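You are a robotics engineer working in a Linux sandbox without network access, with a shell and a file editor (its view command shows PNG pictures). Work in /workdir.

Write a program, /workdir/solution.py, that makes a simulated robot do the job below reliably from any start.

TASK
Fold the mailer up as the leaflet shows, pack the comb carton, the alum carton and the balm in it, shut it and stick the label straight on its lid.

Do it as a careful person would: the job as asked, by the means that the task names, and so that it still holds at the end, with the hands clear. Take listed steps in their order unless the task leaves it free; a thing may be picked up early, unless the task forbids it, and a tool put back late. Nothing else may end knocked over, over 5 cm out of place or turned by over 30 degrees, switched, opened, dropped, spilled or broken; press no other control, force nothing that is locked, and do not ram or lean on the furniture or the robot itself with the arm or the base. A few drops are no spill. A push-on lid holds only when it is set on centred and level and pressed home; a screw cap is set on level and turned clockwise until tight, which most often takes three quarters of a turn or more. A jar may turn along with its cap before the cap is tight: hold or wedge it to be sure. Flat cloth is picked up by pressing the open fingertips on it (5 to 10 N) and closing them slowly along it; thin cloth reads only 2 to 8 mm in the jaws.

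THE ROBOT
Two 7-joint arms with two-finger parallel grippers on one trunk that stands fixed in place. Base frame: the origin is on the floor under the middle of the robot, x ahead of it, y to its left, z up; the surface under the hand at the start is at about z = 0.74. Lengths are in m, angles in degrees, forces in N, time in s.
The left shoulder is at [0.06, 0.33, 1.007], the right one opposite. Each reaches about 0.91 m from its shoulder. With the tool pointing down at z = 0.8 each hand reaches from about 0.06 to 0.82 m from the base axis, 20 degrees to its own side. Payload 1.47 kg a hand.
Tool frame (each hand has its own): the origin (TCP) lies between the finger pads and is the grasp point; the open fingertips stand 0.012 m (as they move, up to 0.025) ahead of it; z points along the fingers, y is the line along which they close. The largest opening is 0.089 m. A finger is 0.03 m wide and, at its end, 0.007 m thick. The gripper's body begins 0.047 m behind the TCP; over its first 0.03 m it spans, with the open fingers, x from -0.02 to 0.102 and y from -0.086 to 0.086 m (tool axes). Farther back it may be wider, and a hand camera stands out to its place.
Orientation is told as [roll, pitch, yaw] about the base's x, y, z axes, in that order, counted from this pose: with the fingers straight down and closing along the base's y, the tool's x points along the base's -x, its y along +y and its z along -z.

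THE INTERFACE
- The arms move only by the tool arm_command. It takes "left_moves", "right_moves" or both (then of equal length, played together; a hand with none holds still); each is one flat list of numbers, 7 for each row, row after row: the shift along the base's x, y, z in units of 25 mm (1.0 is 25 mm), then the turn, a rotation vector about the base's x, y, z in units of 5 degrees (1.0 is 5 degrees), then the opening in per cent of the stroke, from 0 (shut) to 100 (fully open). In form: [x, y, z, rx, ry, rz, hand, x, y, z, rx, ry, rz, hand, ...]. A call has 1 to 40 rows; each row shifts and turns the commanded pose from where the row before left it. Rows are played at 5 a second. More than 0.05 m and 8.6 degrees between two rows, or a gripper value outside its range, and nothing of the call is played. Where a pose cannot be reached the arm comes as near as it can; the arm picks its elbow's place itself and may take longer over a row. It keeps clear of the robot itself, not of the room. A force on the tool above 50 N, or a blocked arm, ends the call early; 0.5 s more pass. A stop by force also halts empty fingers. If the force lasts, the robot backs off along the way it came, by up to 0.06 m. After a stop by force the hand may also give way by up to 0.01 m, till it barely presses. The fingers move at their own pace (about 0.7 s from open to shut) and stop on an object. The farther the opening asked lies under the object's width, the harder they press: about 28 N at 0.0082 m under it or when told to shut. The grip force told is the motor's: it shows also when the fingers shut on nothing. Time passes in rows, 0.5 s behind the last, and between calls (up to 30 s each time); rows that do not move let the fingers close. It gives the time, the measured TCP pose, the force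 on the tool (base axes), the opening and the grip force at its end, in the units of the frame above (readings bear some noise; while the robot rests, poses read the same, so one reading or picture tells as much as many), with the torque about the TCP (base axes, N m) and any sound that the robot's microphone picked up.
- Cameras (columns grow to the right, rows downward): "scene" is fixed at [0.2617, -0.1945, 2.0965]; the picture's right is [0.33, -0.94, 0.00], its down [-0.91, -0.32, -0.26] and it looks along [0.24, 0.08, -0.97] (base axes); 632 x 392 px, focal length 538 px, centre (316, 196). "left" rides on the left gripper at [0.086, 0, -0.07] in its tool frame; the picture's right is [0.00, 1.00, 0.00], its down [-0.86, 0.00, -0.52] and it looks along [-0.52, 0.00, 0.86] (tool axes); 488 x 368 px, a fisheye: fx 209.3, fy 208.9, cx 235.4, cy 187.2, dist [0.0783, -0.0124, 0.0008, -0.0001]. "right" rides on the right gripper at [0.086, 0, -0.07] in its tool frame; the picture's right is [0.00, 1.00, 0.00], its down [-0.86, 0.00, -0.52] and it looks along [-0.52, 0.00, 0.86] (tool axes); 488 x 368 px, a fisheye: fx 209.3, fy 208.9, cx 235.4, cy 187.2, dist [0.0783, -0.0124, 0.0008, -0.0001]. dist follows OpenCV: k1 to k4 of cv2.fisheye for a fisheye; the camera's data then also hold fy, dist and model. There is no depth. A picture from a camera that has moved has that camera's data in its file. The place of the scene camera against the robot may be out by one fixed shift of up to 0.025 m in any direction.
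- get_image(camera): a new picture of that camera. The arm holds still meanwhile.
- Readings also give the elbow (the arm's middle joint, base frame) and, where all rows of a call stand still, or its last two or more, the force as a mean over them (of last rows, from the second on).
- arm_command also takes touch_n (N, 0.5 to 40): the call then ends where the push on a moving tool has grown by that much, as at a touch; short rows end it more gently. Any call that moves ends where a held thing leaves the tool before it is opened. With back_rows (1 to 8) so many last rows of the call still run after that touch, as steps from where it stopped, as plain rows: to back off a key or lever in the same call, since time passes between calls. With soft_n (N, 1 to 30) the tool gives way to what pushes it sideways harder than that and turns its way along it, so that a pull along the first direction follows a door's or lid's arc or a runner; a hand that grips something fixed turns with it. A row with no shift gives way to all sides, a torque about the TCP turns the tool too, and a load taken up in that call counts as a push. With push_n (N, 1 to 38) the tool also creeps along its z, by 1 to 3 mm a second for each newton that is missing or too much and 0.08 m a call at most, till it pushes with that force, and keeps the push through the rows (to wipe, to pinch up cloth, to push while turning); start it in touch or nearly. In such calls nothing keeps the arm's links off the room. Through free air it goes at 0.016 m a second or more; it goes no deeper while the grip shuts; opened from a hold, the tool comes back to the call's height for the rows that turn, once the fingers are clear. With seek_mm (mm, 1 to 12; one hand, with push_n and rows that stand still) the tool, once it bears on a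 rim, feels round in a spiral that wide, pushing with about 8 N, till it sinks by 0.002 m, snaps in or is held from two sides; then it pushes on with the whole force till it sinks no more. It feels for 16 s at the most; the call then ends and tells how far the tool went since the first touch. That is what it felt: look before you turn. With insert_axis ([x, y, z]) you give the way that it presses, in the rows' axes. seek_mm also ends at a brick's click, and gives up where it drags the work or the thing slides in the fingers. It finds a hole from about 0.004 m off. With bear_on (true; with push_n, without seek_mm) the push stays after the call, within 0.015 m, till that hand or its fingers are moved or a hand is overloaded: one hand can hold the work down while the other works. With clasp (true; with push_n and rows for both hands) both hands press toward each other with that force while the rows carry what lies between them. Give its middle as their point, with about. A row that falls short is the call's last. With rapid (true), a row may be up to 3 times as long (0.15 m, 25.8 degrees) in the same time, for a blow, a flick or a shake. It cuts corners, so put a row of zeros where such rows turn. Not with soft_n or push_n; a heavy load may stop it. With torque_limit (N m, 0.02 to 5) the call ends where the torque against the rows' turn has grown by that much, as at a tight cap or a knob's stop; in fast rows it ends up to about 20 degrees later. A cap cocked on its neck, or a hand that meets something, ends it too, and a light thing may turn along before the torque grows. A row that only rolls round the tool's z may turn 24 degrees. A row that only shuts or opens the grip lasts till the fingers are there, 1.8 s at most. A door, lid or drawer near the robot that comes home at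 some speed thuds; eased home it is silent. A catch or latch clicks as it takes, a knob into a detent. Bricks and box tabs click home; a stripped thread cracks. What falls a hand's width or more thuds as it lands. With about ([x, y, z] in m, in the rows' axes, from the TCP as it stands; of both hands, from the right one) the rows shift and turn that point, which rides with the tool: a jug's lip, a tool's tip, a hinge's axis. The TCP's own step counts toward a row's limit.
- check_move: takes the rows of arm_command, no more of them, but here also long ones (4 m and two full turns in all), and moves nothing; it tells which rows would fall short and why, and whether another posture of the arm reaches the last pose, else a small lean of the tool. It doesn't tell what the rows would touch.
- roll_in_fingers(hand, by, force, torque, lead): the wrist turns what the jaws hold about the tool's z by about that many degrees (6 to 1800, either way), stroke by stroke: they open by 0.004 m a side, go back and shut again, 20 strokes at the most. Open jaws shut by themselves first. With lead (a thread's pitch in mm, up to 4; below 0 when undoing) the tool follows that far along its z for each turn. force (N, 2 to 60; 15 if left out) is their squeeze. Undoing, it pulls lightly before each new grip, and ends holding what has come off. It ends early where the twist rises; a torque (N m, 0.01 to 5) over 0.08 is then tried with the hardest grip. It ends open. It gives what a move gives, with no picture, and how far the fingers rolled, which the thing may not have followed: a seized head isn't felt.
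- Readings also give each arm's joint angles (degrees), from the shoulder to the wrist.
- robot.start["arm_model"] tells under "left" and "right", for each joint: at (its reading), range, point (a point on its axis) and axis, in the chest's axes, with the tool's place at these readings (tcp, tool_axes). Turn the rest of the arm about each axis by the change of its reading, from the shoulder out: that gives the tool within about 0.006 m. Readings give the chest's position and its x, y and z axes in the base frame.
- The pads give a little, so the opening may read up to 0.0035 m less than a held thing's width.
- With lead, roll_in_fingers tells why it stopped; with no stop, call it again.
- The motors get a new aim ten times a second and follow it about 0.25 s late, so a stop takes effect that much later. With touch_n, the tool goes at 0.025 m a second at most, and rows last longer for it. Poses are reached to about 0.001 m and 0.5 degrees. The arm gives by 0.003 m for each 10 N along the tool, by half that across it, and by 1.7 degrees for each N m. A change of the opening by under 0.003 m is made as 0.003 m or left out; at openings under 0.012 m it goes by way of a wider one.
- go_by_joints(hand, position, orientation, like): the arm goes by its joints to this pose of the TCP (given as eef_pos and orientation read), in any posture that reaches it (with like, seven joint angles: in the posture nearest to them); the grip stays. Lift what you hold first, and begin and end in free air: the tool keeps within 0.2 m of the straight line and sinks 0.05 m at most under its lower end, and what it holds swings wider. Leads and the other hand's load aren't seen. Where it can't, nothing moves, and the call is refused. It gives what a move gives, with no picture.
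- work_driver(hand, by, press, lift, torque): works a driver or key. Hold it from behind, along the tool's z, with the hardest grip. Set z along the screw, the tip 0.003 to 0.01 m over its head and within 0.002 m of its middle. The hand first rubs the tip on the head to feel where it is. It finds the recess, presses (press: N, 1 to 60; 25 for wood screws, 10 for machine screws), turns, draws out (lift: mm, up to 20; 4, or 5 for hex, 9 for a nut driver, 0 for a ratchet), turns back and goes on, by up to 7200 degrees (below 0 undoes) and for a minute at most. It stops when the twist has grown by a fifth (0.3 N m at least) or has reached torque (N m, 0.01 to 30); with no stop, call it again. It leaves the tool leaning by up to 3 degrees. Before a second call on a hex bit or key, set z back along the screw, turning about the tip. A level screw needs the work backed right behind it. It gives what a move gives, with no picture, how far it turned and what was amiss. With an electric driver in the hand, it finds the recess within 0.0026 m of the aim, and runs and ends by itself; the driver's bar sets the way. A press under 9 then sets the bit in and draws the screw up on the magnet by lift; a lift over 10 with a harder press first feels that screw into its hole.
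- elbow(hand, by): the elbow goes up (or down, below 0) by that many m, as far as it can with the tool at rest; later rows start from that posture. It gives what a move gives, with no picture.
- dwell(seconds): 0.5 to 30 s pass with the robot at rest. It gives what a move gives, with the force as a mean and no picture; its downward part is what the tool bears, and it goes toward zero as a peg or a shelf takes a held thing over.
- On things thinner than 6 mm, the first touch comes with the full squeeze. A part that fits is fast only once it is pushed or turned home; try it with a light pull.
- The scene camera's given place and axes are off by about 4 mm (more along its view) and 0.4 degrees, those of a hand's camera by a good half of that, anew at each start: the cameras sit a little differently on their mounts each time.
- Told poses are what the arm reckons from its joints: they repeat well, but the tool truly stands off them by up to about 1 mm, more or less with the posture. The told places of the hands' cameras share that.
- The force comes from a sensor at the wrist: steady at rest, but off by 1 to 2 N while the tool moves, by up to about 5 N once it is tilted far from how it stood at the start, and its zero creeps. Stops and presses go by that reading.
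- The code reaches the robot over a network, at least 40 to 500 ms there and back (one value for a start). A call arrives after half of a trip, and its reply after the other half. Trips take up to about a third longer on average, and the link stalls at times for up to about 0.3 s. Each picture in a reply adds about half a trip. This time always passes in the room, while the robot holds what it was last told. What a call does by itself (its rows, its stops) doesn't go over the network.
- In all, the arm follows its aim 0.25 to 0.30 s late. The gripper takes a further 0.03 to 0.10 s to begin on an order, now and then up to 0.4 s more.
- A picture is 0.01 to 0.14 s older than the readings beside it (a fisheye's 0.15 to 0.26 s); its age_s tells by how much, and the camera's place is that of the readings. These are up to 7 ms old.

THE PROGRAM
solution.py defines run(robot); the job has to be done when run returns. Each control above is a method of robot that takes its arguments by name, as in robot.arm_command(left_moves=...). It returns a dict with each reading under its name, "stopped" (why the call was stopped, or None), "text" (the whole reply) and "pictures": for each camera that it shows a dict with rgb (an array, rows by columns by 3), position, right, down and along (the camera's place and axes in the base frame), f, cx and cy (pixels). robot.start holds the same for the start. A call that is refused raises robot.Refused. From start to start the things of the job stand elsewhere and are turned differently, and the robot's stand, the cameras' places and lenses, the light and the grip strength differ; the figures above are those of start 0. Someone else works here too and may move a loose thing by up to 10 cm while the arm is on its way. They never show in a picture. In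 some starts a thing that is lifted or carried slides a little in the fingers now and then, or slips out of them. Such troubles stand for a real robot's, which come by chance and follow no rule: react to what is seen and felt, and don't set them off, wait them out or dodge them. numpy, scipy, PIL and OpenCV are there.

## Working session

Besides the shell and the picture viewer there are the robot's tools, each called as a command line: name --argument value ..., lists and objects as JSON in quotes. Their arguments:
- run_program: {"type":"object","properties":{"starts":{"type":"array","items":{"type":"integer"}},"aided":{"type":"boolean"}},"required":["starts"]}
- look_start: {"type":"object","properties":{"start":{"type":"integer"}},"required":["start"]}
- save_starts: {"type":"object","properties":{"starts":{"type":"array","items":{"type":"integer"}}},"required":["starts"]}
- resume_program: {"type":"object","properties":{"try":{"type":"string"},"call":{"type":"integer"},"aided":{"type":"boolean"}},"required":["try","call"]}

Start 0 reads:
time: 0.0
left_eef_pos: [0.431, 0.1687, 1.0343]
left_orientation: [0.0, 0.0, 0.0]
left_contact_force: [0.0, 0.0, 0.0]
left_torque: [0.0, 0.0, 0.0]
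left_opening: 0.0888
left_gripper_force: 0.0
left_joint angles: [39.5, -14.9, -14.2, 120.8, -3.8, 73.7, -153.1]
left_elbow: [0.0481, 0.357, 1.3029]
right_eef_pos: [0.5912, -0.2064, 0.9788]
right_orientation: [0.0, -0.1, 0.0]
right_contact_force: [0.0, 0.0, 0.0]
right_torque: [0.0, 0.0, 0.0]
right_opening: 0.0888
right_gripper_force: 0.2
right_joint angles: [-47.6, 50.0, 89.1, 93.9, -50.2, 86.8, -135.2]
right_elbow: [0.2512, -0.4612, 1.1949]
chest position: [-0.0001, -0.0, 1.0071]
chest axes: [[1.0, 0.0004, 0.0], [-0.0004, 1.0, 0.0], [0.0, 0.0, 1.0]]
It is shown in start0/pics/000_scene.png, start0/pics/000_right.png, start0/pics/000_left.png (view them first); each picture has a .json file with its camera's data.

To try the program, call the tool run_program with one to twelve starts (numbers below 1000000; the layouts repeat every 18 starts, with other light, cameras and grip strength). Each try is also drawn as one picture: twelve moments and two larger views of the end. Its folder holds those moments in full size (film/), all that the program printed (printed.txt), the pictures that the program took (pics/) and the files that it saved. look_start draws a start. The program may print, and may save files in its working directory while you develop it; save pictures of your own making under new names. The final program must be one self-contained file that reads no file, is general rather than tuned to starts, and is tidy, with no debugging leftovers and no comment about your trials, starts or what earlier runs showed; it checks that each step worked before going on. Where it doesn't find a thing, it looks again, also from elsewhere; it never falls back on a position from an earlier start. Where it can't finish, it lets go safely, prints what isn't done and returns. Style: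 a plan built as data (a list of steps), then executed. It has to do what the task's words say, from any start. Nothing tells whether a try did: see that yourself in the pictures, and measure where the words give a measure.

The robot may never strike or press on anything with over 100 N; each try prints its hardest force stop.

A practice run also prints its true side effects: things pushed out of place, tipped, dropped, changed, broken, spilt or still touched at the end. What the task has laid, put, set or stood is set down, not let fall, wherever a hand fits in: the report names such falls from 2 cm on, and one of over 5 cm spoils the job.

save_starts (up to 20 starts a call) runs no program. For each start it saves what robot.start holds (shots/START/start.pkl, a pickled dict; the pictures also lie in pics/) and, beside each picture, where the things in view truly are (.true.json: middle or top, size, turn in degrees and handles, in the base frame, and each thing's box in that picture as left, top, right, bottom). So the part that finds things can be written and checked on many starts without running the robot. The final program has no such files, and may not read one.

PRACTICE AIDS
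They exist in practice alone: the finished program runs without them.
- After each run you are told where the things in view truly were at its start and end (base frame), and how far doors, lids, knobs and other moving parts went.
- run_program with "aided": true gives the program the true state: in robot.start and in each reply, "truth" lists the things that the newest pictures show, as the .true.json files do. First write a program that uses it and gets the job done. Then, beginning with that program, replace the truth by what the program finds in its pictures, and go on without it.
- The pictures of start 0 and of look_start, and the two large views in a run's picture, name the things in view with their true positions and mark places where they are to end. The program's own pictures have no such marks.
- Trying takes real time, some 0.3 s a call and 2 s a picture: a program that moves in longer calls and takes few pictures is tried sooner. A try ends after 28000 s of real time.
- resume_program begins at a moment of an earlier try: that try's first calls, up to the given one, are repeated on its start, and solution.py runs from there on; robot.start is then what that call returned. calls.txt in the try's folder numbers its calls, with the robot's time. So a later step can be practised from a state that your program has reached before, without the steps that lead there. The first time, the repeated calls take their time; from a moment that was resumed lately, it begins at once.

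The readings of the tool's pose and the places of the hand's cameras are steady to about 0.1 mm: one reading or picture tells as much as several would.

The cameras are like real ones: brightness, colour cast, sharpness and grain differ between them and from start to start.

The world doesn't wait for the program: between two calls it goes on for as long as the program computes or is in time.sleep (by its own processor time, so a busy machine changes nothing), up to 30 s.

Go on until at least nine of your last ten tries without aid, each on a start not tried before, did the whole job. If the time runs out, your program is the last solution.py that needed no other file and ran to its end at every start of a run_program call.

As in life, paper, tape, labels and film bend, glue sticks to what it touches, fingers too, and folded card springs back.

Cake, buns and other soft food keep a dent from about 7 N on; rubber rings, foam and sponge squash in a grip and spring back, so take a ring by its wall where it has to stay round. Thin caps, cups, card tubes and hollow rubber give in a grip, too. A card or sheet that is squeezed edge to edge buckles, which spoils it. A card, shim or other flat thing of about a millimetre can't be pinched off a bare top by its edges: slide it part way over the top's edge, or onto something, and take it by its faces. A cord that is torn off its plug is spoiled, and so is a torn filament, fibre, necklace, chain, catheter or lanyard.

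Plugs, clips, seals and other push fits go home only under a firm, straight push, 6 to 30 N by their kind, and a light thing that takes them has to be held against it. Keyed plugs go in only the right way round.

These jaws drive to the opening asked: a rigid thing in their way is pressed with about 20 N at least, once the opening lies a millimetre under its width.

```bash
cd /workdir; ls -laR . | head -50; cat start0/pics/*.json
```

```text
.:
total 16
drwxr-xr-x  4 agent agent 4096 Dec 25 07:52 .
drwxr-xr-x 22 root  root  4096 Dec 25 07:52 ..
drwxr-xr-x  2 agent agent 4096 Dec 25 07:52 pics
drwxr-xr-x  3 agent agent 4096 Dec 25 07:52 start0

./pics:
total 8
drwxr-xr-x 2 agent agent 4096 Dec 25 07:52 .
drwxr-xr-x 4 agent agent 4096 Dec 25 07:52 ..

./start0:
total 12
drwxr-xr-x 3 agent agent 4096 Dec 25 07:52 .
drwxr-xr-x 4 agent agent 4096 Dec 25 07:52 ..
drwxr-xr-x 2 agent agent 4096 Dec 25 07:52 pics

./start0/pics:
total 888
drwxr-xr-x 2 agent agent   4096 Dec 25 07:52 .
drwxr-xr-x 3 agent agent   4096 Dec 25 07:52 ..
-rw-r--r-- 1 agent agent    273 Jan  1  1970 000_left.json
-rw-r--r-- 1 agent agent 249785 Jan  1  1970 000_left.png
-rw-r--r-- 1 agent agent    271 Jan  1  1970 000_right.json
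-rw-r--r-- 1 agent agent 273089 Jan  1  1970 000_right.png
-rw-r--r-- 1 agent agent    195 Jan  1  1970 000_scene.json
-rw-r--r-- 1 agent agent 362177 Jan  1  1970 000_scene.png
{"position": [0.3449, 0.1693, 1.1041], "right": [-0.0005, 1.0, -0.0011], "down": [0.8557, 0.001, 0.5176], "along": [0.5176, -0.0005, -0.8557], "f": 209.3, "cx": 235.4, "cy": 187.2, "fy": 208.9, "dist": [0.0783, -0.0124, 0.0008, -0.0001], "model": "fisheye", "age_s": 0.199}{"position": [0.506, -0.2055, 1.0492], "right": [0.0002, 1.0, -0.0009], "down": [0.855, 0.0003, 0.5186], "along": [0.5186, -0.0009, -0.855], "f": 209.3, "cx": 235.4, "cy": 187.2, "fy": 208.9, "dist": [0.0783, -0.0124, 0.0008, -0.0001], "model": "fisheye", "age_s": 0.177}{"position": [0.2617, -0.1945, 2.0965], "right": [0.331, -0.9436, 0.0], "down": [-0.9122, -0.3199, -0.256], "along": [0.2416, 0.0847, -0.9667], "f": 538.5, "cx": 316.0, "cy": 196.0, "age_s": 0.1}
```

View /workdir/start0/pics/000_scene.png

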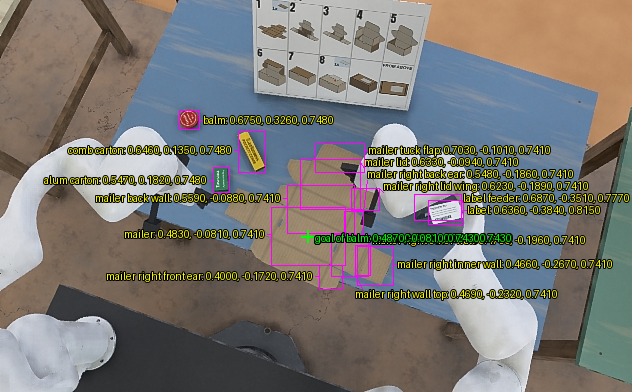

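View /workdir/start0/pics/000_right.png

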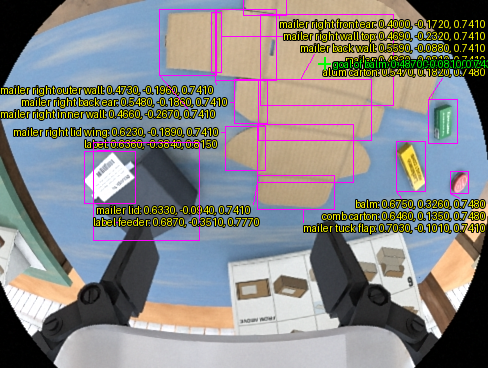

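View /workdir/start0/pics/000_left.png

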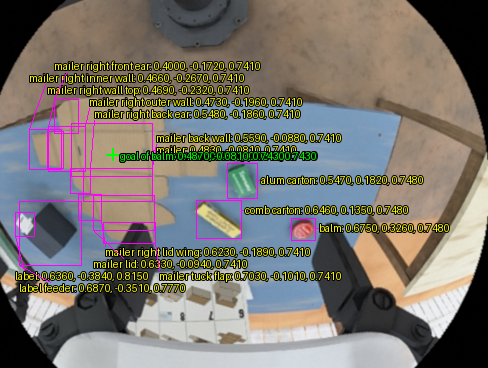

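save_starts --starts '[0,1,2,3,4,5,6,7,8,9,10,11,12,13,14,15,16,17]'

```text
shots/0: start.pkl, pics/000_scene.true.json, pics/000_right.true.json, pics/000_left.true.json
shots/1: start.pkl, pics/000_scene.true.json, pics/000_right.true.json, pics/000_left.true.json
shots/2: start.pkl, pics/000_scene.true.json, pics/000_right.true.json, pics/000_left.true.json
shots/3: start.pkl, pics/000_scene.true.json, pics/000_right.true.json, pics/000_left.true.json
shots/4: start.pkl, pics/000_scene.true.json, pics/000_right.true.json, pics/000_left.true.json
shots/5: start.pkl, pics/000_scene.true.json, pics/000_right.true.json, pics/000_left.true.json
shots/6: start.pkl, pics/000_scene.true.json, pics/000_right.true.json, pics/000_left.true.json
shots/7: start.pkl, pics/000_scene.true.json, pics/000_right.true.json, pics/000_left.true.json
shots/8: start.pkl, pics/000_scene.true.json, pics/000_right.true.json, pics/000_left.true.json
shots/9: start.pkl, pics/000_scene.true.json, pics/000_right.true.json, pics/000_left.true.json
shots/10: start.pkl, pics/000_scene.true.json, pics/000_right.true.json, pics/000_left.true.json
shots/11: start.pkl, pics/000_scene.true.json, pics/000_right.true.json, pics/000_left.true.json
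shots/12: start.pkl, pics/000_scene.true.json, pics/000_right.true.json, pics/000_left.true.json
shots/13: start.pkl, pics/000_scene.true.json, pics/000_right.true.json, pics/000_left.true.json
shots/14: start.pkl, pics/000_scene.true.json, pics/000_right.true.json, pics/000_left.true.json
shots/15: start.pkl, pics/000_scene.true.json, pics/000_right.true.json, pics/000_left.true.json
shots/16: start.pkl, pics/000_scene.true.json, pics/000_right.true.json, pics/000_left.true.json
shots/17: start.pkl, pics/000_scene.true.json, pics/000_right.true.json, pics/000_left.true.json
```

```bash
cd /workdir; nproc; free -g; python3 -c "import numpy, scipy, cv2, PIL; print(numpy.__version__, scipy.__version__, cv2.__version__, PIL.__version__)"; python3 --version; pip list 2>/dev/null
```

```text
2
               total        used        free      shared  buff/cache   available
Mem:               3           0           3           0           0           3
Swap:              0           0           0
2.3.5 1.16.1 4.12.0 12.3.0
Python 3.13.15
```

```bash
cd /workdir; ls -la shots/0 shots/0/pics; cat shots/0/pics/000_scene.true.json; echo; python3 -c "
import pickle
d=pickle.load(open('shots/0/start.pkl','rb'))
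for k,v in d.items():
    if k=='pictures':
        for c,p in v.items(): print(c,{a:(b if a!='rgb' else b.shape) for a,b in p.items()})
    else: print(k,':',v)
"
```

```text
shots/0:
total 1796
drwxr-xr-x  3 agent agent    4096 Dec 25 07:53 .
drwxr-xr-x 20 agent agent    4096 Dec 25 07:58 ..
drwxr-xr-x  2 agent agent    4096 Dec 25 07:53 pics
-rw-r--r--  1 agent agent 1825593 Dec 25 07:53 start.pkl

shots/0/pics:
total 848
drwxr-xr-x 2 agent agent   4096 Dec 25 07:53 .
drwxr-xr-x 3 agent agent   4096 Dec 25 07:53 ..
-rw-r--r-- 1 agent agent    273 Jan  1  1970 000_left.json
-rw-r--r-- 1 agent agent 224342 Jan  1  1970 000_left.png
-rw-r--r-- 1 agent agent   3215 Jan  1  1970 000_left.true.json
-rw-r--r-- 1 agent agent    271 Jan  1  1970 000_right.json
-rw-r--r-- 1 agent agent 257140 Jan  1  1970 000_right.png
-rw-r--r-- 1 agent agent   3219 Jan  1  1970 000_right.true.json
-rw-r--r-- 1 agent agent    195 Jan  1  1970 000_scene.json
-rw-r--r-- 1 agent agent 349191 Jan  1  1970 000_scene.png
-rw-r--r-- 1 agent agent   3234 Jan  1  1970 000_scene.true.json
{"time_s": 0.0, "things": [{"name": "mailer", "centre": [0.483, -0.081, 0.741], "size": [0.166, 0.087, 0.003], "yaw": -95.0, "tilt": 0, "foot_top_z": [0.74, 0.743], "box": [271, 207, 345, 265]}, {"name": "comb carton", "centre": [0.646, 0.135, 0.748], "size": [0.11, 0.028, 0.016], "yaw": -134.0, "tilt": 0, "foot_top_z": [0.74, 0.755], "box": [238, 131, 265, 172]}, {"name": "mailer inside", "top": [0.487, -0.081, 0.743], "size": [0.122, 0.06], "yaw": -95.0}, {"name": "alum carton", "centre": [0.547, 0.182, 0.748], "size": [0.06, 0.036, 0.016], "yaw": 24.0, "tilt": 0, "foot_top_z": [0.74, 0.755], "box": [213, 167, 229, 192]}, {"name": "balm", "centre": [0.675, 0.326, 0.748], "size": [0.053, 0.053, 0.016], "yaw": 46.0, "tilt":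 0, "foot_top_z": [0.74, 0.755], "box": [179, 110, 199, 129]}, {"name": "label", "centre": [0.636, -0.384, 0.815], "size": [0.076, 0.044, 0.0], "yaw": -57.0, "tilt": 0, "foot_top_z": [0.815, 0.816], "box": [428, 200, 463, 224]}, {"name": "mailer right lid wing", "centre": [0.623, -0.189, 0.741], "handles": [[0.628, -0.214, 0.741]], "moves": "turns", "axis": [-1.0, 0.09, 0.0], "pivot": [0.625, -0.166, 0.741], "now": 0.0, "shut_open": [90.0, 0.0], "box": [351, 188, 379, 210]}, {"name": "mailer right back ear", "centre": [0.548, -0.186, 0.741], "handles": [[0.544, -0.198, 0.741]], "moves": "turns", "axis": [-1.0, 0.09, 0.0], "pivot": [0.552, -0.167, 0.741], "now": 0.0, "shut_open": [90.0, 0.0], "box": [344, 211, 363, 238]}, {"name": "mailer right outer wall", "centre": [0.473, -0.196, 0.741], "moves": "turns", "axis": [-1.0, 0.09, 0.0], "pivot": [0.476, -0.163, 0.741], "now": -0.0, "shut_open": [90.0, 0.0], "box": [331, 234, 368, 276]}, {"name": "mailer lid", "centre": [0.633, -0.094, 0.741], "moves": "turns", "axis": [-0.09, -1.0, 0.0], "pivot": [0.591, -0.09, 0.741], "now": -0.0, "shut_open": [90.0, 0.0], "box": [300, 159, 360, 209]}, {"name": "label feeder", "centre": [0.687, -0.351, 0.777], "size": [0.12, 0.118, 0.075], "yaw": -57.0, "tilt": 0, "foot_top_z": [0.74, 0.815], "box": [414, 194, 461, 220]}, {"name": "mailer back wall", "centre": [0.559, -0.088, 0.741], "moves": "turns", "axis": [-0.09, -1.0, 0.0], "pivot": [0.527, -0.085, 0.741], "now": -0.0, "shut_open": [90.0, 0.0], "box": [287, 185, 354, 233]}, {"name": "mailer right wall top", "centre": [0.469, -0.232, 0.741], "moves": "turns", "axis": [-1.0, 0.09, 0.0], "pivot": [0.47, -0.228, 0.741], "now": -0.0, "shut_open": [90.0, 0.0], "box": [355, 245, 370, 275]}, {"name": "mailer right inner wall", "centre": [0.466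, -0.267, 0.741], "handles": [[0.464, -0.291, 0.741]], "moves": "turns", "axis": [-1.0, 0.09, 0.0], "pivot": [0.469, -0.235, 0.741], "now": -0.0, "shut_open": [90.0, 0.0], "box": [357, 246, 393, 285]}, {"name": "mailer tuck flap", "centre": [0.703, -0.101, 0.741], "handles": [[0.725, -0.103, 0.741]], "moves": "turns", "axis": [-0.09, -1.0, 0.0], "pivot": [0.675, -0.098, 0.741], "now": -0.0, "shut_open": [90.0, 0.0], "box": [315, 143, 364, 172]}, {"name": "mailer right front ear", "centre": [0.4, -0.172, 0.741], "handles": [[0.403, -0.185, 0.741]], "moves": "turns", "axis": [-1.0, 0.09, 0.0], "pivot": [0.4, -0.153, 0.741], "now": -0.0, "shut_open": [90.0, 0.0], "box": [319, 265, 342, 289]}]}
stopped : None
text : time: 0.0
left_eef_pos: [0.431, 0.1687, 1.0343]
left_orientation: [0.0, 0.0, 0.0]
left_contact_force: [0.0, 0.0, 0.0]
left_torque: [0.0, 0.0, 0.0]
left_opening: 0.0888
left_gripper_force: 0.0
left_joint angles: [39.5, -14.9, -14.2, 120.8, -3.8, 73.7, -153.1]
left_elbow: [0.0481, 0.357, 1.3029]
right_eef_pos: [0.5912, -0.2064, 0.9788]
right_orientation: [0.0, -0.1, 0.0]
right_contact_force: [0.0, 0.0, 0.0]
right_torque: [0.0, 0.0, 0.0]
right_opening: 0.0888
right_gripper_force: 0.2
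right_joint angles: [-47.6, 50.0, 89.1, 93.9, -50.2, 86.8, -135.2]
right_elbow: [0.2512, -0.4612, 1.1949]
chest position: [-0.0001, -0.0, 1.0071]
chest axes: [[1.0, 0.0004, 0.0], [-0.0004, 1.0, 0.0], [0.0, 0.0, 1.0]]
time : 0.0
left_eef_pos : [0.431, 0.1687, 1.0343]
left_orientation : [0.0, 0.0, 0.0]
left_contact_force : [0.0, 0.0, 0.0]
left_torque : [0.0, 0.0, 0.0]
left_opening : 0.0888
left_gripper_force : 0.0
left_joint angles : [39.5, -14.9, -14.2, 120.8, -3.8, 73.7, -153.1]
left_elbow : [0.0481, 0.357, 1.3029]
right_eef_pos : [0.5912, -0.2064, 0.9788]
right_orientation : [0.0, -0.1, 0.0]
right_contact_force : [0.0, 0.0, 0.0]
right_torque : [0.0, 0.0, 0.0]
right_opening : 0.0888
right_gripper_force : 0.2
right_joint angles : [-47.6, 50.0, 89.1, 93.9, -50.2, 86.8, -135.2]
right_elbow : [0.2512, -0.4612, 1.1949]
chest position : [-0.0001, -0.0, 1.0071]
chest axes : [[1.0, 0.0004, 0.0], [-0.0004, 1.0, 0.0], [0.0, 0.0, 1.0]]
scene {'position': array([ 0.2617, -0.1945,  2.0965]), 'right': array([ 0.331 , -0.9436,  0.    ]), 'down': array([-0.9122, -0.3199, -0.256 ]), 'along': array([ 0.2416,  0.0847, -0.9667]), 'f': 538.5, 'cx': 316.0, 'cy': 196.0, 'age_s': 0.1, 'rgb': (392, 632, 3)}
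right {'position': array([ 0.506 , -0.2055,  1.0492]), 'right': array([ 2.e-04,  1.e+00, -9.e-04]), 'down': array([8.550e-01, 3.000e-04, 5.186e-01]), 'along': array([ 0.5186, -0.0009, -0.855 ]), 'f': 209.3, 'cx': 235.4, 'cy': 187.2, 'fy': 208.9, 'dist': array([ 0.0783, -0.0124,  0.0008, -0.0001]), 'model': 'fisheye', 'age_s': 0.177, 'rgb': (368, 488, 3)}
left {'position': array([0.3449, 0.1693, 1.1041]), 'right': array([-5.0e-04,  1.0e+00, -1.1e-03]), 'down': array([0.8557, 0.001 , 0.5176]), 'along': array([ 5.176e-01, -5.000e-04, -8.557e-01]), 'f': 209.3, 'cx': 235.4, 'cy': 187.2, 'fy': 208.9, 'dist': array([ 0.0783, -0.0124,  0.0008, -0.0001]), 'model': 'fisheye', 'age_s': 0.199, 'rgb': (368, 488, 3)}
arm_model : {'left': {'at': [39.53, -14.88, -14.21, 120.81, -3.77, 73.66, -153.13], 'range': [[-175.0, 175.0], [-116.0, 118.0], [-175.0, 175.0], [-3.0, 181.0], [-175.0, 175.0], [-95.0, 178.0], [-175.0, 175.0]], 'point': [[0.06, 0.33, 0.0], [0.06, 0.33, 0.0], [0.002, 0.3779, 0.2832], [0.0481, 0.3565, 0.2962], [0.3631, 0.2028, 0.2741], [0.3631, 0.2028, 0.2741], [0.4309, 0.1685, 0.1771]], 'axis': [[0.0, 0.0, -1.0], [0.6365, 0.7712, 0.0], [0.198, -0.1634, -0.9665], [0.4341, 0.8987, -0.063], [-0.8562, 0.4333, 0.2813], [0.4515, 0.8923, 0.0], [-0.0001, 0.0001, 1.0]], 'slides': [False, False, False, False, False, False, False], 'tcp': [0.4309, 0.1685, 0.0273], 'tool_axes': [[-1.0, -0.0004, -0.0001], [-0.0004, 1.0, -0.0001], [0.0001, -0.0001, -1.0]]}, 'right': {'at': [-47.63, 50.01, 89.13, 93.9, -50.15, 86.78, -135.2], 'range': [[-175.0, 175.0], [-116.0, 118.0], [-175.0, 175.0], [-3.0, 181.0], [-175.0, 175.0], [-95.0, 178.0], [-175.0, 175.0]], 'point': [[0.06, -0.33, 0.0], [0.06, -0.33, 0.0], [0.2113, -0.4958, 0.1883], [0.2504, -0.4608, 0.1877], [0.5369, -0.2601, 0.2184], [0.5369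, -0.2601, 0.2184], [0.5909, -0.2065, 0.1215]], 'axis': [[0.0, 0.0, 1.0], [0.7388, 0.674, 0.0], [0.5164, -0.566, 0.6427], [-0.4219, 0.4849, 0.7661], [0.7084, 0.7036, -0.0552], [-0.7047, 0.7095, -0.0008], [0.0012, 0.0001, -1.0]], 'slides': [False, False, False, False, False, False, False], 'tcp': [0.5911, -0.2065, -0.0283], 'tool_axes': [[-1.0, -0.0002, -0.0012], [-0.0002, 1.0, 0.0001], [0.0012, 0.0001, -1.0]]}}
```

```bash
cd /workdir; python3 -c "
import cv2, numpy as np
ims=[cv2.imread(f'shots/{i}/pics/000_scene.png') for i in range(18)]
print([im.shape for im in ims])
ims=[cv2.resize(im,(632,392)) for im in ims]
for k in range(3):
    rows=[np.hstack(ims[k*6+2*r:k*6+2*r+2]) for r in range(3)]
    cv2.imwrite(f'/tmp/m{k}.png',np.vstack(rows))
"
```

```text
[(392, 632, 3), (392, 632, 3), (392, 632, 3), (392, 632, 3), (392, 632, 3), (392, 632, 3), (392, 632, 3), (392, 632, 3), (392, 632, 3), (392, 632, 3), (392, 632, 3), (392, 632, 3), (392, 632, 3), (392, 632, 3), (392, 632, 3), (392, 632, 3), (392, 632, 3), (392, 632, 3)]
```

View /tmp/m0.png

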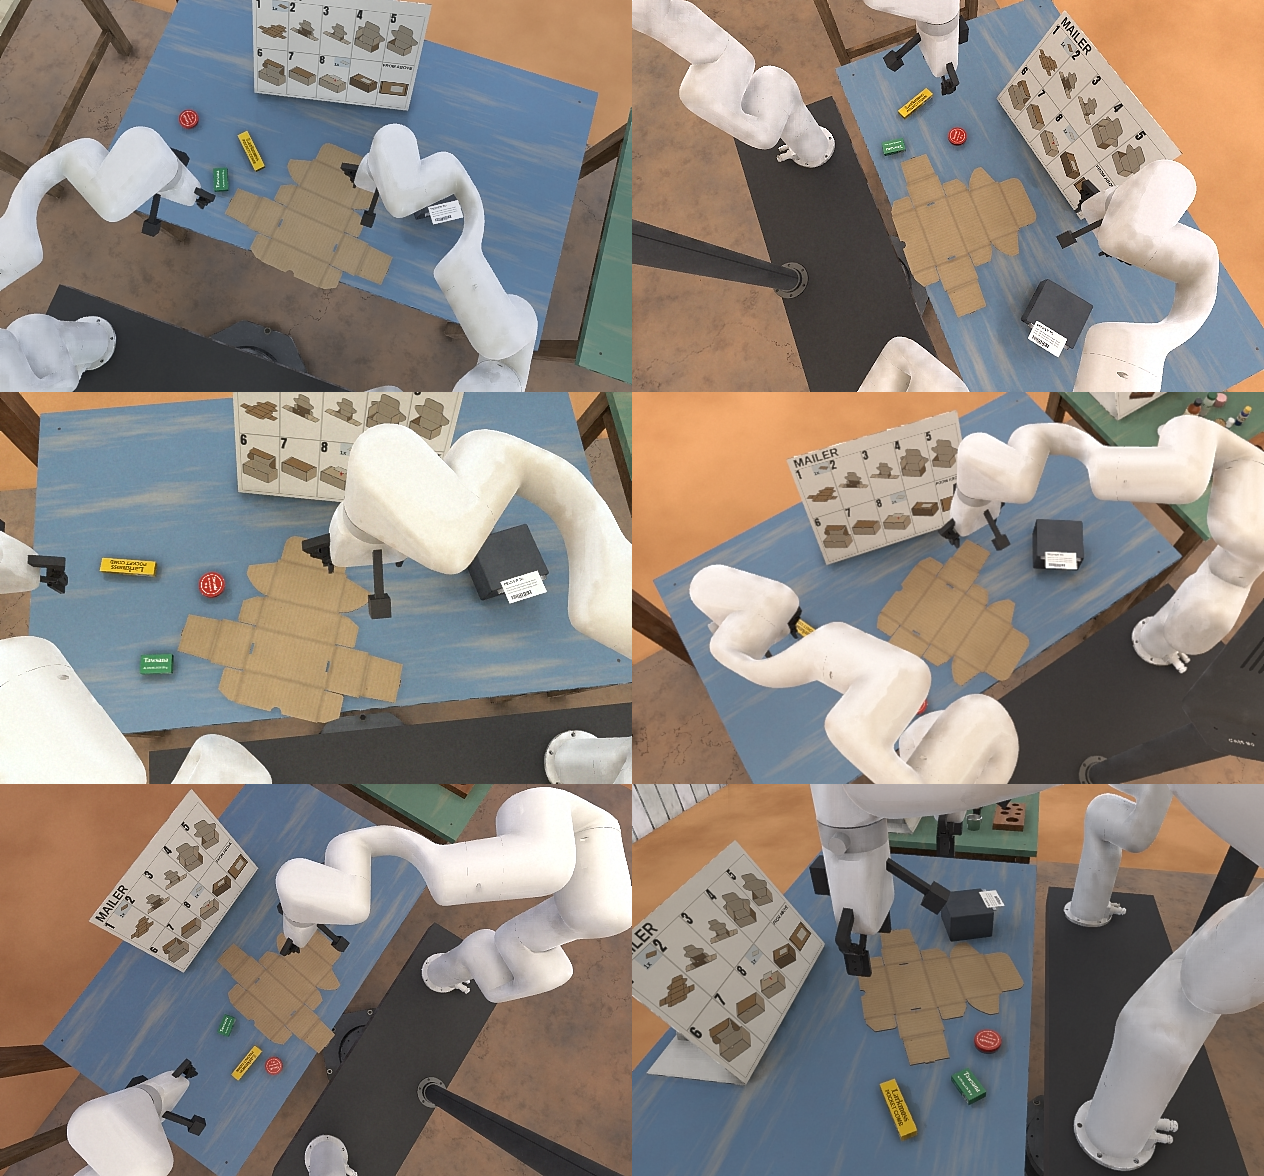

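View /tmp/m1.png

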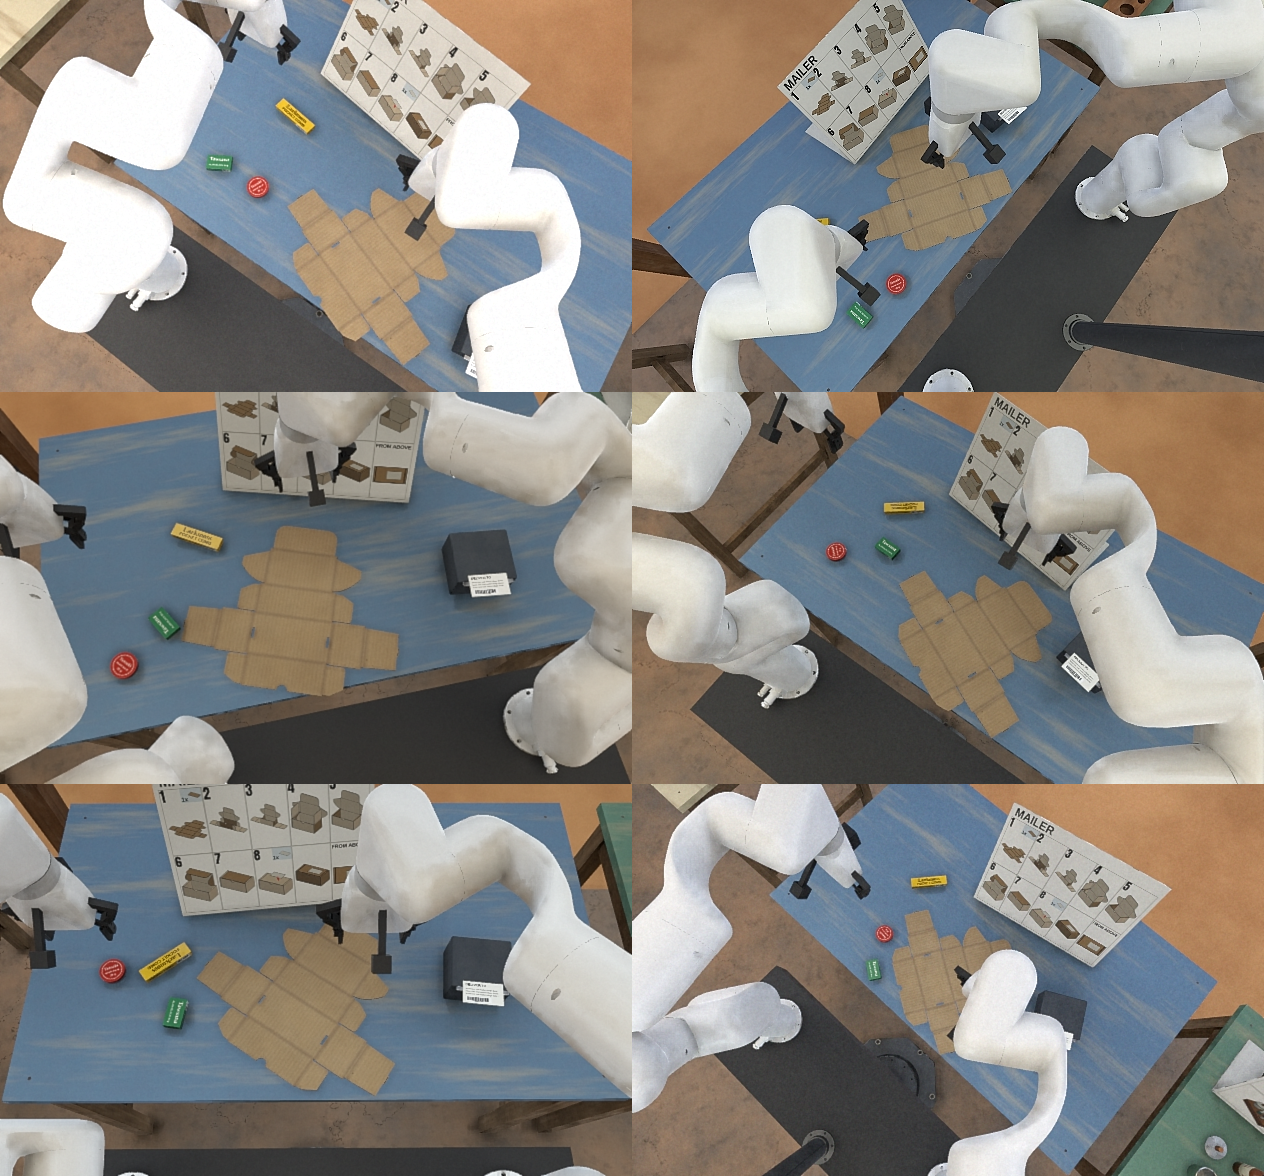

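View /tmp/m2.png

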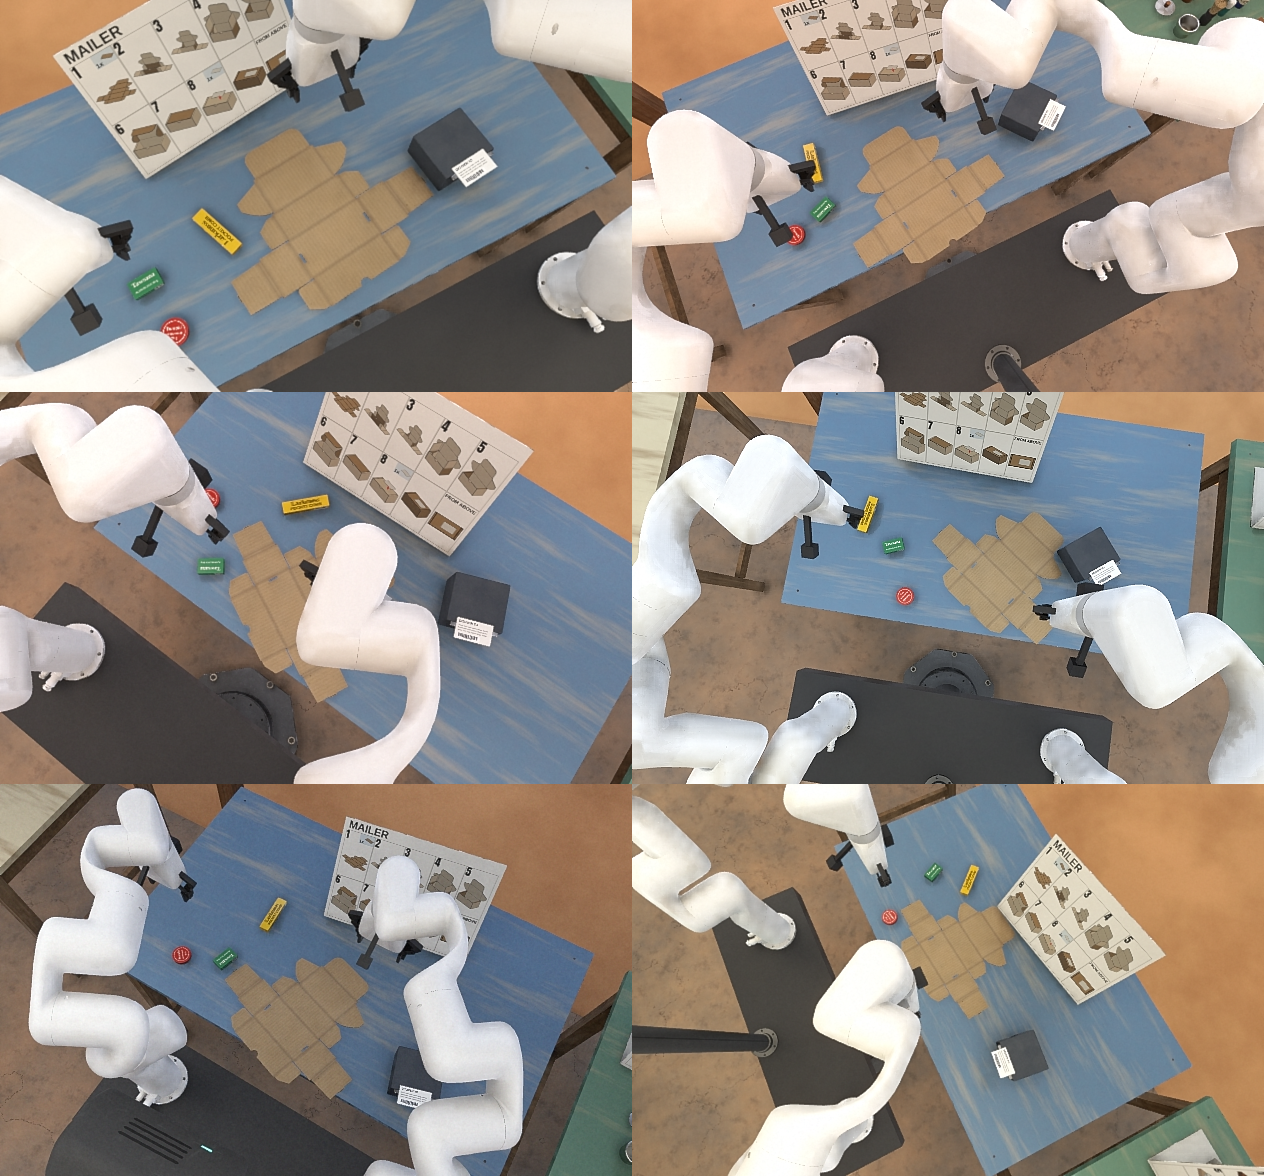

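```bash
cd /workdir; cat > /tmp/tab.py <<'E'
import json, numpy as np, pickle
for s in range(18):
    T={}
    for c in ['scene','left','right']:
        for t in json.load(open(f'shots/{s}/pics/000_{c}.true.json'))['things']:
            T.setdefault(t['name'],t)
    d=pickle.load(open(f'shots/{s}/start.pkl','rb'))
    print(s, 'L',d['left_eef_pos'],d['left_orientation'],'R',d['right_eef_pos'],d['right_orientation'], 'chest',d['chest position'])
    for n in ['mailer','comb carton','alum carton','balm','label','label feeder']:
        t=T.get(n)
        if t: print('   ',n,t['centre'],t['size'],t['yaw'],t['foot_top_z'])
    t=T.get('mailer tuck flap'); m=T['mailer']
    if t: print('    lid dir', np.degrees(np.arctan2(t['centre'][1]-m['centre'][1],t['centre'][0]-m['centre'][0])).round(1))
    print('    others',[n for n in T if n not in ['mailer','comb carton','alum carton','balm','label','label feeder']] if s<2 else '')
E
python3 /tmp/tab.py
```

```text
0 L [0.431, 0.1687, 1.0343] [0.0, 0.0, 0.0] R [0.5912, -0.2064, 0.9788] [0.0, -0.1, 0.0] chest [-0.0001, -0.0, 1.0071]
    mailer [0.483, -0.081, 0.741] [0.166, 0.087, 0.003] -95.0 [0.74, 0.743]
    comb carton [0.646, 0.135, 0.748] [0.11, 0.028, 0.016] -134.0 [0.74, 0.755]
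    alum carton [0.547, 0.182, 0.748] [0.06, 0.036, 0.016] 24.0 [0.74, 0.755]
    balm [0.675, 0.326, 0.748] [0.053, 0.053, 0.016] 46.0 [0.74, 0.755]
    label [0.636, -0.384, 0.815] [0.076, 0.044, 0.0] -57.0 [0.815, 0.816]
    label feeder [0.687, -0.351, 0.777] [0.12, 0.118, 0.075] -57.0 [0.74, 0.815]
    lid dir -5.2
    others ['mailer inside', 'mailer right lid wing', 'mailer right back ear', 'mailer right outer wall', 'mailer lid', 'mailer back wall', 'mailer right wall top', 'mailer right inner wall', 'mailer tuck flap', 'mailer right front ear']
1 L [0.4066, 0.2211, 1.0362] [0.0, 0.0, 0.0] R [0.5606, -0.2052, 0.9775] [0.0, 0.0, 0.0] chest [0.0001, -0.0, 1.007]
    mailer [0.295, -0.035, 0.741] [0.166, 0.087, 0.003] -93.0 [0.74, 0.743]
    comb carton [0.376, 0.337, 0.748] [0.11, 0.028, 0.016] 20.0 [0.74, 0.755]
    alum carton [0.269, 0.235, 0.748] [0.06, 0.036, 0.016] 170.0 [0.74, 0.755]
    balm [0.443, 0.192, 0.748] [0.053, 0.053, 0.016] 48.0 [0.74, 0.755]
    label [0.409, -0.372, 0.815] [0.076, 0.044, 0.0] -55.0 [0.815, 0.816]
    label feeder [0.459, -0.337, 0.777] [0.12, 0.118, 0.075] -55.0 [0.74, 0.815]
    lid dir -2.8
    others ['mailer inside', 'mailer right lid wing', 'mailer tuck flap', 'mailer lid', 'mailer right back ear', 'mailer left inner wall', 'mailer left wall top', 'mailer left back ear', 'mailer leaflet', 'mailer left lid wing']
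2 L [0.3925, 0.5306, 1.0848] [0.0, 0.0, 0.1] R [0.3873, 0.0598, 1.0814] [0.0, 0.0, 0.0] chest [0.0, 0.0001, 1.0071]
    mailer [0.313, 0.187, 0.741] [0.166, 0.087, 0.003] -109.0 [0.74, 0.743]
    comb carton [0.529, 0.499, 0.748] [0.11, 0.028, 0.016] 80.0 [0.74, 0.755]
    alum carton [0.324, 0.444, 0.748] [0.06, 0.036, 0.016] -94.0 [0.74, 0.755]
    balm [0.474, 0.331, 0.748] [0.053, 0.053, 0.016] -174.0 [0.74, 0.755]
    label [0.392, -0.269, 0.815] [0.076, 0.044, 0.0] -78.0 [0.815, 0.816]
    lid dir -19.0
    others 
3 L [0.4614, 0.444, 1.017] [-0.1, 0.1, -0.1] R [0.4612, -0.037, 0.9954] [0.0, 0.0, 0.0] chest [0.0001, -0.0, 1.0069]
    mailer [0.441, 0.086, 0.741] [0.166, 0.087, 0.003] 113.0 [0.74, 0.743]
    comb carton [0.573, 0.385, 0.748] [0.11, 0.028, 0.016] 21.0 [0.74, 0.755]
    alum carton [0.269, 0.343, 0.748] [0.06, 0.036, 0.016] 99.0 [0.74, 0.755]
    balm [0.262, 0.252, 0.748] [0.053, 0.053, 0.016] 41.0 [0.74, 0.755]
    label [0.348, -0.236, 0.815] [0.076, 0.044, 0.0] -127.0 [0.815, 0.816]
    label feeder [0.397, -0.273, 0.777] [0.12, 0.118, 0.075] -127.0 [0.74, 0.815]
    others 
4 L [0.4746, 0.3212, 1.0029] [0.2, 0.0, 0.1] R [0.4413, -0.1399, 1.0074] [-0.1, 0.0, 0.0] chest [-0.0001, 0.0001, 1.007]
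    mailer [0.455, 0.028, 0.741] [0.166, 0.087, 0.003] 172.0 [0.74, 0.743]
    comb carton [0.41, 0.239, 0.748] [0.11, 0.028, 0.016] 85.0 [0.74, 0.755]
    alum carton [0.527, 0.183, 0.748] [0.06, 0.036, 0.016] -76.0 [0.74, 0.755]
    balm [0.337, 0.201, 0.748] [0.053, 0.053, 0.016] 48.0 [0.74, 0.755]
    label [0.482, -0.306, 0.815] [0.076, 0.044, 0.0] -127.0 [0.815, 0.816]
    label feeder [0.531, -0.342, 0.777] [0.12, 0.118, 0.075] -127.0 [0.74, 0.815]
    lid dir -98.1
    others 
5 L [0.4469, 0.2928, 1.0471] [-0.1, 0.1, 0.2] R [0.3905, -0.0316, 1.0599] [0.1, 0.0, 0.0] chest [-0.0, 0.0001, 1.007]
    mailer [0.469, 0.035, 0.741] [0.166, 0.087, 0.003] 113.0 [0.74, 0.743]
    comb carton [0.416, 0.348, 0.748] [0.11, 0.028, 0.016] 124.0 [0.74, 0.755]
    alum carton [0.304, 0.282, 0.748] [0.06, 0.036, 0.016] 130.0 [0.74, 0.755]
    balm [0.281, 0.175, 0.748] [0.053, 0.053, 0.016] -12.0 [0.74, 0.755]
    label [0.317, -0.242, 0.815] [0.076, 0.044, 0.0] -68.0 [0.815, 0.816]
    label feeder [0.374, -0.219, 0.777] [0.12, 0.118, 0.075] -68.0 [0.74, 0.815]
    lid dir -156.8
    others 
6 L [0.5323, 0.3428, 1.0356] [-0.1, -0.1, 0.2] R [0.4554, -0.0819, 1.016] [0.0, 0.0, 0.0] chest [0.0001, -0.0002, 1.0072]
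    mailer [0.312, -0.038, 0.741] [0.166, 0.087, 0.003] -110.0 [0.74, 0.743]
    comb carton [0.552, 0.299, 0.748] [0.11, 0.028, 0.016] -99.0 [0.74, 0.755]
    alum carton [0.346, 0.379, 0.748] [0.06, 0.036, 0.016] -59.0 [0.74, 0.755]
    balm [0.348, 0.265, 0.748] [0.053, 0.053, 0.016] -23.0 [0.74, 0.755]
    label [0.284, -0.361, 0.815] [0.076, 0.044, 0.0] -81.0 [0.815, 0.816]
    lid dir -19.9
    others 
7 L [0.3945, 0.2425, 1.0407] [0.0, -0.1, 0.1] R [0.3849, -0.0725, 1.0678] [0.0, 0.0, 0.0] chest [-0.0001, 0.0, 1.0068]
    mailer [0.399, -0.021, 0.741] [0.166, 0.087, 0.003] -120.0 [0.74, 0.743]
    comb carton [0.628, 0.251, 0.748] [0.11, 0.028, 0.016] 45.0 [0.74, 0.755]
    alum carton [0.356, 0.33, 0.748] [0.06, 0.036, 0.016] 1.0 [0.74, 0.755]
    balm [0.336, 0.213, 0.748] [0.053, 0.053, 0.016] -115.0 [0.74, 0.755]
    label [0.398, -0.358, 0.815] [0.076, 0.044, 0.0] -97.0 [0.815, 0.816]
    others 
8 L [0.4455, 0.4389, 1.0647] [0.0, 0.0, 0.1] R [0.5364, 0.0236, 0.9761] [0.0, 0.0, 0.1] chest [-0.0, 0.0, 1.0071]
    mailer [0.319, 0.104, 0.741] [0.166, 0.087, 0.003] -110.0 [0.74, 0.743]
    comb carton [0.58, 0.261, 0.748] [0.11, 0.028, 0.016] -121.0 [0.74, 0.755]
    alum carton [0.398, 0.35, 0.748] [0.06, 0.036, 0.016] 32.0 [0.74, 0.755]
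    balm [0.326, 0.436, 0.748] [0.053, 0.053, 0.016] -137.0 [0.74, 0.755]
    label [0.326, -0.299, 0.815] [0.076, 0.044, 0.0] -97.0 [0.815, 0.816]
    lid dir -19.5
    others 
9 L [0.4596, 0.4776, 1.0714] [0.0, 0.1, 0.0] R [0.5121, 0.0073, 1.0115] [0.0, 0.0, 0.0] chest [-0.0002, -0.0, 1.007]
    mailer [0.326, 0.043, 0.741] [0.166, 0.087, 0.003] -115.0 [0.74, 0.743]
    comb carton [0.576, 0.381, 0.748] [0.11, 0.028, 0.016] 127.0 [0.74, 0.755]
    alum carton [0.448, 0.342, 0.748] [0.06, 0.036, 0.016] -93.0 [0.74, 0.755]
    balm [0.363, 0.447, 0.748] [0.053, 0.053, 0.016] 51.0 [0.74, 0.755]
    label [0.419, -0.225, 0.815] [0.076, 0.044, 0.0] -103.0 [0.815, 0.816]
    label feeder [0.478, -0.239, 0.777] [0.12, 0.118, 0.075] -103.0 [0.74, 0.815]
    lid dir -25.2
    others 
10 L [0.4799, 0.3862, 0.9936] [-0.1, 0.0, 0.1] R [0.4557, -0.0819, 1.0274] [0.0, 0.0, 0.0] chest [-0.0, -0.0003, 1.0071]
    mailer [0.411, 0.05, 0.741] [0.166, 0.087, 0.003] -124.0 [0.74, 0.743]
    comb carton [0.536, 0.317, 0.748] [0.11, 0.028, 0.016] 127.0 [0.74, 0.755]
    alum carton [0.423, 0.285, 0.748] [0.06, 0.036, 0.016] 172.0 [0.74, 0.755]
    balm [0.515, 0.425, 0.748] [0.053, 0.053, 0.016] -69.0 [0.74, 0.755]
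    label [0.437, -0.317, 0.815] [0.076, 0.044, 0.0] -96.0 [0.815, 0.816]
    lid dir -34.3
    others 
11 L [0.4547, 0.3263, 1.0489] [0.0, 0.1, 0.2] R [0.4564, -0.0733, 1.0262] [0.0, 0.1, 0.0] chest [-0.0001, 0.0001, 1.007]
    mailer [0.451, 0.084, 0.741] [0.166, 0.087, 0.003] -123.0 [0.74, 0.743]
    comb carton [0.667, 0.305, 0.748] [0.11, 0.028, 0.016] -42.0 [0.74, 0.755]
    alum carton [0.35, 0.235, 0.748] [0.06, 0.036, 0.016] -125.0 [0.74, 0.755]
    balm [0.452, 0.289, 0.748] [0.053, 0.053, 0.016] 87.0 [0.74, 0.755]
    label [0.548, -0.282, 0.815] [0.076, 0.044, 0.0] -63.0 [0.815, 0.816]
    others 
12 L [0.405, 0.3964, 1.0461] [-0.2, 0.1, 0.1] R [0.527, -0.0257, 1.0324] [0.0, 0.0, 0.0] chest [0.0002, 0.0001, 1.007]
    mailer [0.35, 0.031, 0.741] [0.166, 0.087, 0.003] -83.0 [0.74, 0.743]
    comb carton [0.465, 0.235, 0.748] [0.11, 0.028, 0.016] 22.0 [0.74, 0.755]
    alum carton [0.432, 0.398, 0.748] [0.06, 0.036, 0.016] -84.0 [0.74, 0.755]
    balm [0.323, 0.382, 0.748] [0.053, 0.053, 0.016] -111.0 [0.74, 0.755]
    label [0.335, -0.263, 0.815] [0.076, 0.044, 0.0] -84.0 [0.815, 0.816]
    lid dir 6.5
    others 
13 L [0.3979, 0.237, 1.0813] [0.0, -0.1, 0.2] R [0.4389, -0.1461, 1.024] [0.0, 0.0, 0.1] chest [0.0001, 0.0, 1.0071]
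    mailer [0.323, -0.003, 0.741] [0.166, 0.087, 0.003] -81.0 [0.74, 0.743]
    comb carton [0.577, 0.231, 0.748] [0.11, 0.028, 0.016] 171.0 [0.74, 0.755]
    alum carton [0.445, 0.254, 0.748] [0.06, 0.036, 0.016] 113.0 [0.74, 0.755]
    balm [0.413, 0.345, 0.748] [0.053, 0.053, 0.016] -167.0 [0.74, 0.755]
    label [0.398, -0.394, 0.815] [0.076, 0.044, 0.0] -54.0 [0.815, 0.816]
    label feeder [0.447, -0.358, 0.777] [0.12, 0.118, 0.075] -54.0 [0.74, 0.815]
    lid dir 8.6
    others 
14 L [0.4233, 0.1868, 1.0105] [0.0, 0.0, 0.0] R [0.4491, -0.1118, 1.0355] [0.0, 0.0, 0.1] chest [0.0, 0.0001, 1.0071]
    mailer [0.419, 0.006, 0.741] [0.166, 0.087, 0.003] -116.0 [0.74, 0.743]
    comb carton [0.643, 0.121, 0.748] [0.11, 0.028, 0.016] -43.0 [0.74, 0.755]
    alum carton [0.391, 0.208, 0.748] [0.06, 0.036, 0.016] 127.0 [0.74, 0.755]
    balm [0.518, 0.317, 0.748] [0.053, 0.053, 0.016] -102.0 [0.74, 0.755]
    label [0.599, -0.35, 0.815] [0.076, 0.044, 0.0] -69.0 [0.815, 0.816]
    others 
15 L [0.5605, 0.3324, 1.0215] [0.0, -0.1, 0.2] R [0.4225, -0.1895, 1.0573] [0.0, -0.1, 0.0] chest [-0.0001, 0.0001, 1.007]
    mailer [0.506, -0.065, 0.741] [0.166, 0.087, 0.003] -126.0 [0.74, 0.743]
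    comb carton [0.653, 0.337, 0.748] [0.11, 0.028, 0.016] 171.0 [0.74, 0.755]
    alum carton [0.57, 0.245, 0.748] [0.06, 0.036, 0.016] -67.0 [0.74, 0.755]
    balm [0.426, 0.185, 0.748] [0.053, 0.053, 0.016] 145.0 [0.74, 0.755]
    label [0.572, -0.361, 0.815] [0.076, 0.044, 0.0] -52.0 [0.815, 0.816]
    label feeder [0.62, -0.324, 0.777] [0.12, 0.118, 0.075] -52.0 [0.74, 0.815]
    others 
16 L [0.419, 0.4851, 1.0358] [0.0, 0.0, 0.1] R [0.5252, -0.0129, 1.0472] [0.0, 0.0, 0.0] chest [0.0001, -0.0, 1.0071]
    mailer [0.336, 0.134, 0.741] [0.166, 0.087, 0.003] -108.0 [0.74, 0.743]
    comb carton [0.608, 0.346, 0.748] [0.11, 0.028, 0.016] 3.0 [0.74, 0.755]
    alum carton [0.421, 0.385, 0.748] [0.06, 0.036, 0.016] 163.0 [0.74, 0.755]
    balm [0.367, 0.495, 0.748] [0.053, 0.053, 0.016] 44.0 [0.74, 0.755]
    label [0.324, -0.238, 0.815] [0.076, 0.044, 0.0] -73.0 [0.815, 0.816]
    label feeder [0.382, -0.221, 0.777] [0.12, 0.118, 0.075] -73.0 [0.74, 0.815]
    lid dir -17.9
    others 
17 L [0.4457, 0.2334, 1.0028] [0.0, 0.0, 0.1] R [0.3715, -0.1241, 1.0733] [0.0, 0.0, 0.0] chest [-0.0001, -0.0, 1.007]
    mailer [0.523, 0.006, 0.741] [0.166, 0.087, 0.003] -84.0 [0.74, 0.743]
    comb carton [0.725, 0.213, 0.748] [0.11, 0.028, 0.016] 43.0 [0.74, 0.755]
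    alum carton [0.626, 0.296, 0.748] [0.06, 0.036, 0.016] 26.0 [0.74, 0.755]
    balm [0.421, 0.208, 0.748] [0.053, 0.053, 0.016] -79.0 [0.74, 0.755]
    label [0.534, -0.373, 0.815] [0.076, 0.044, 0.0] -97.0 [0.815, 0.816]
    others 
```

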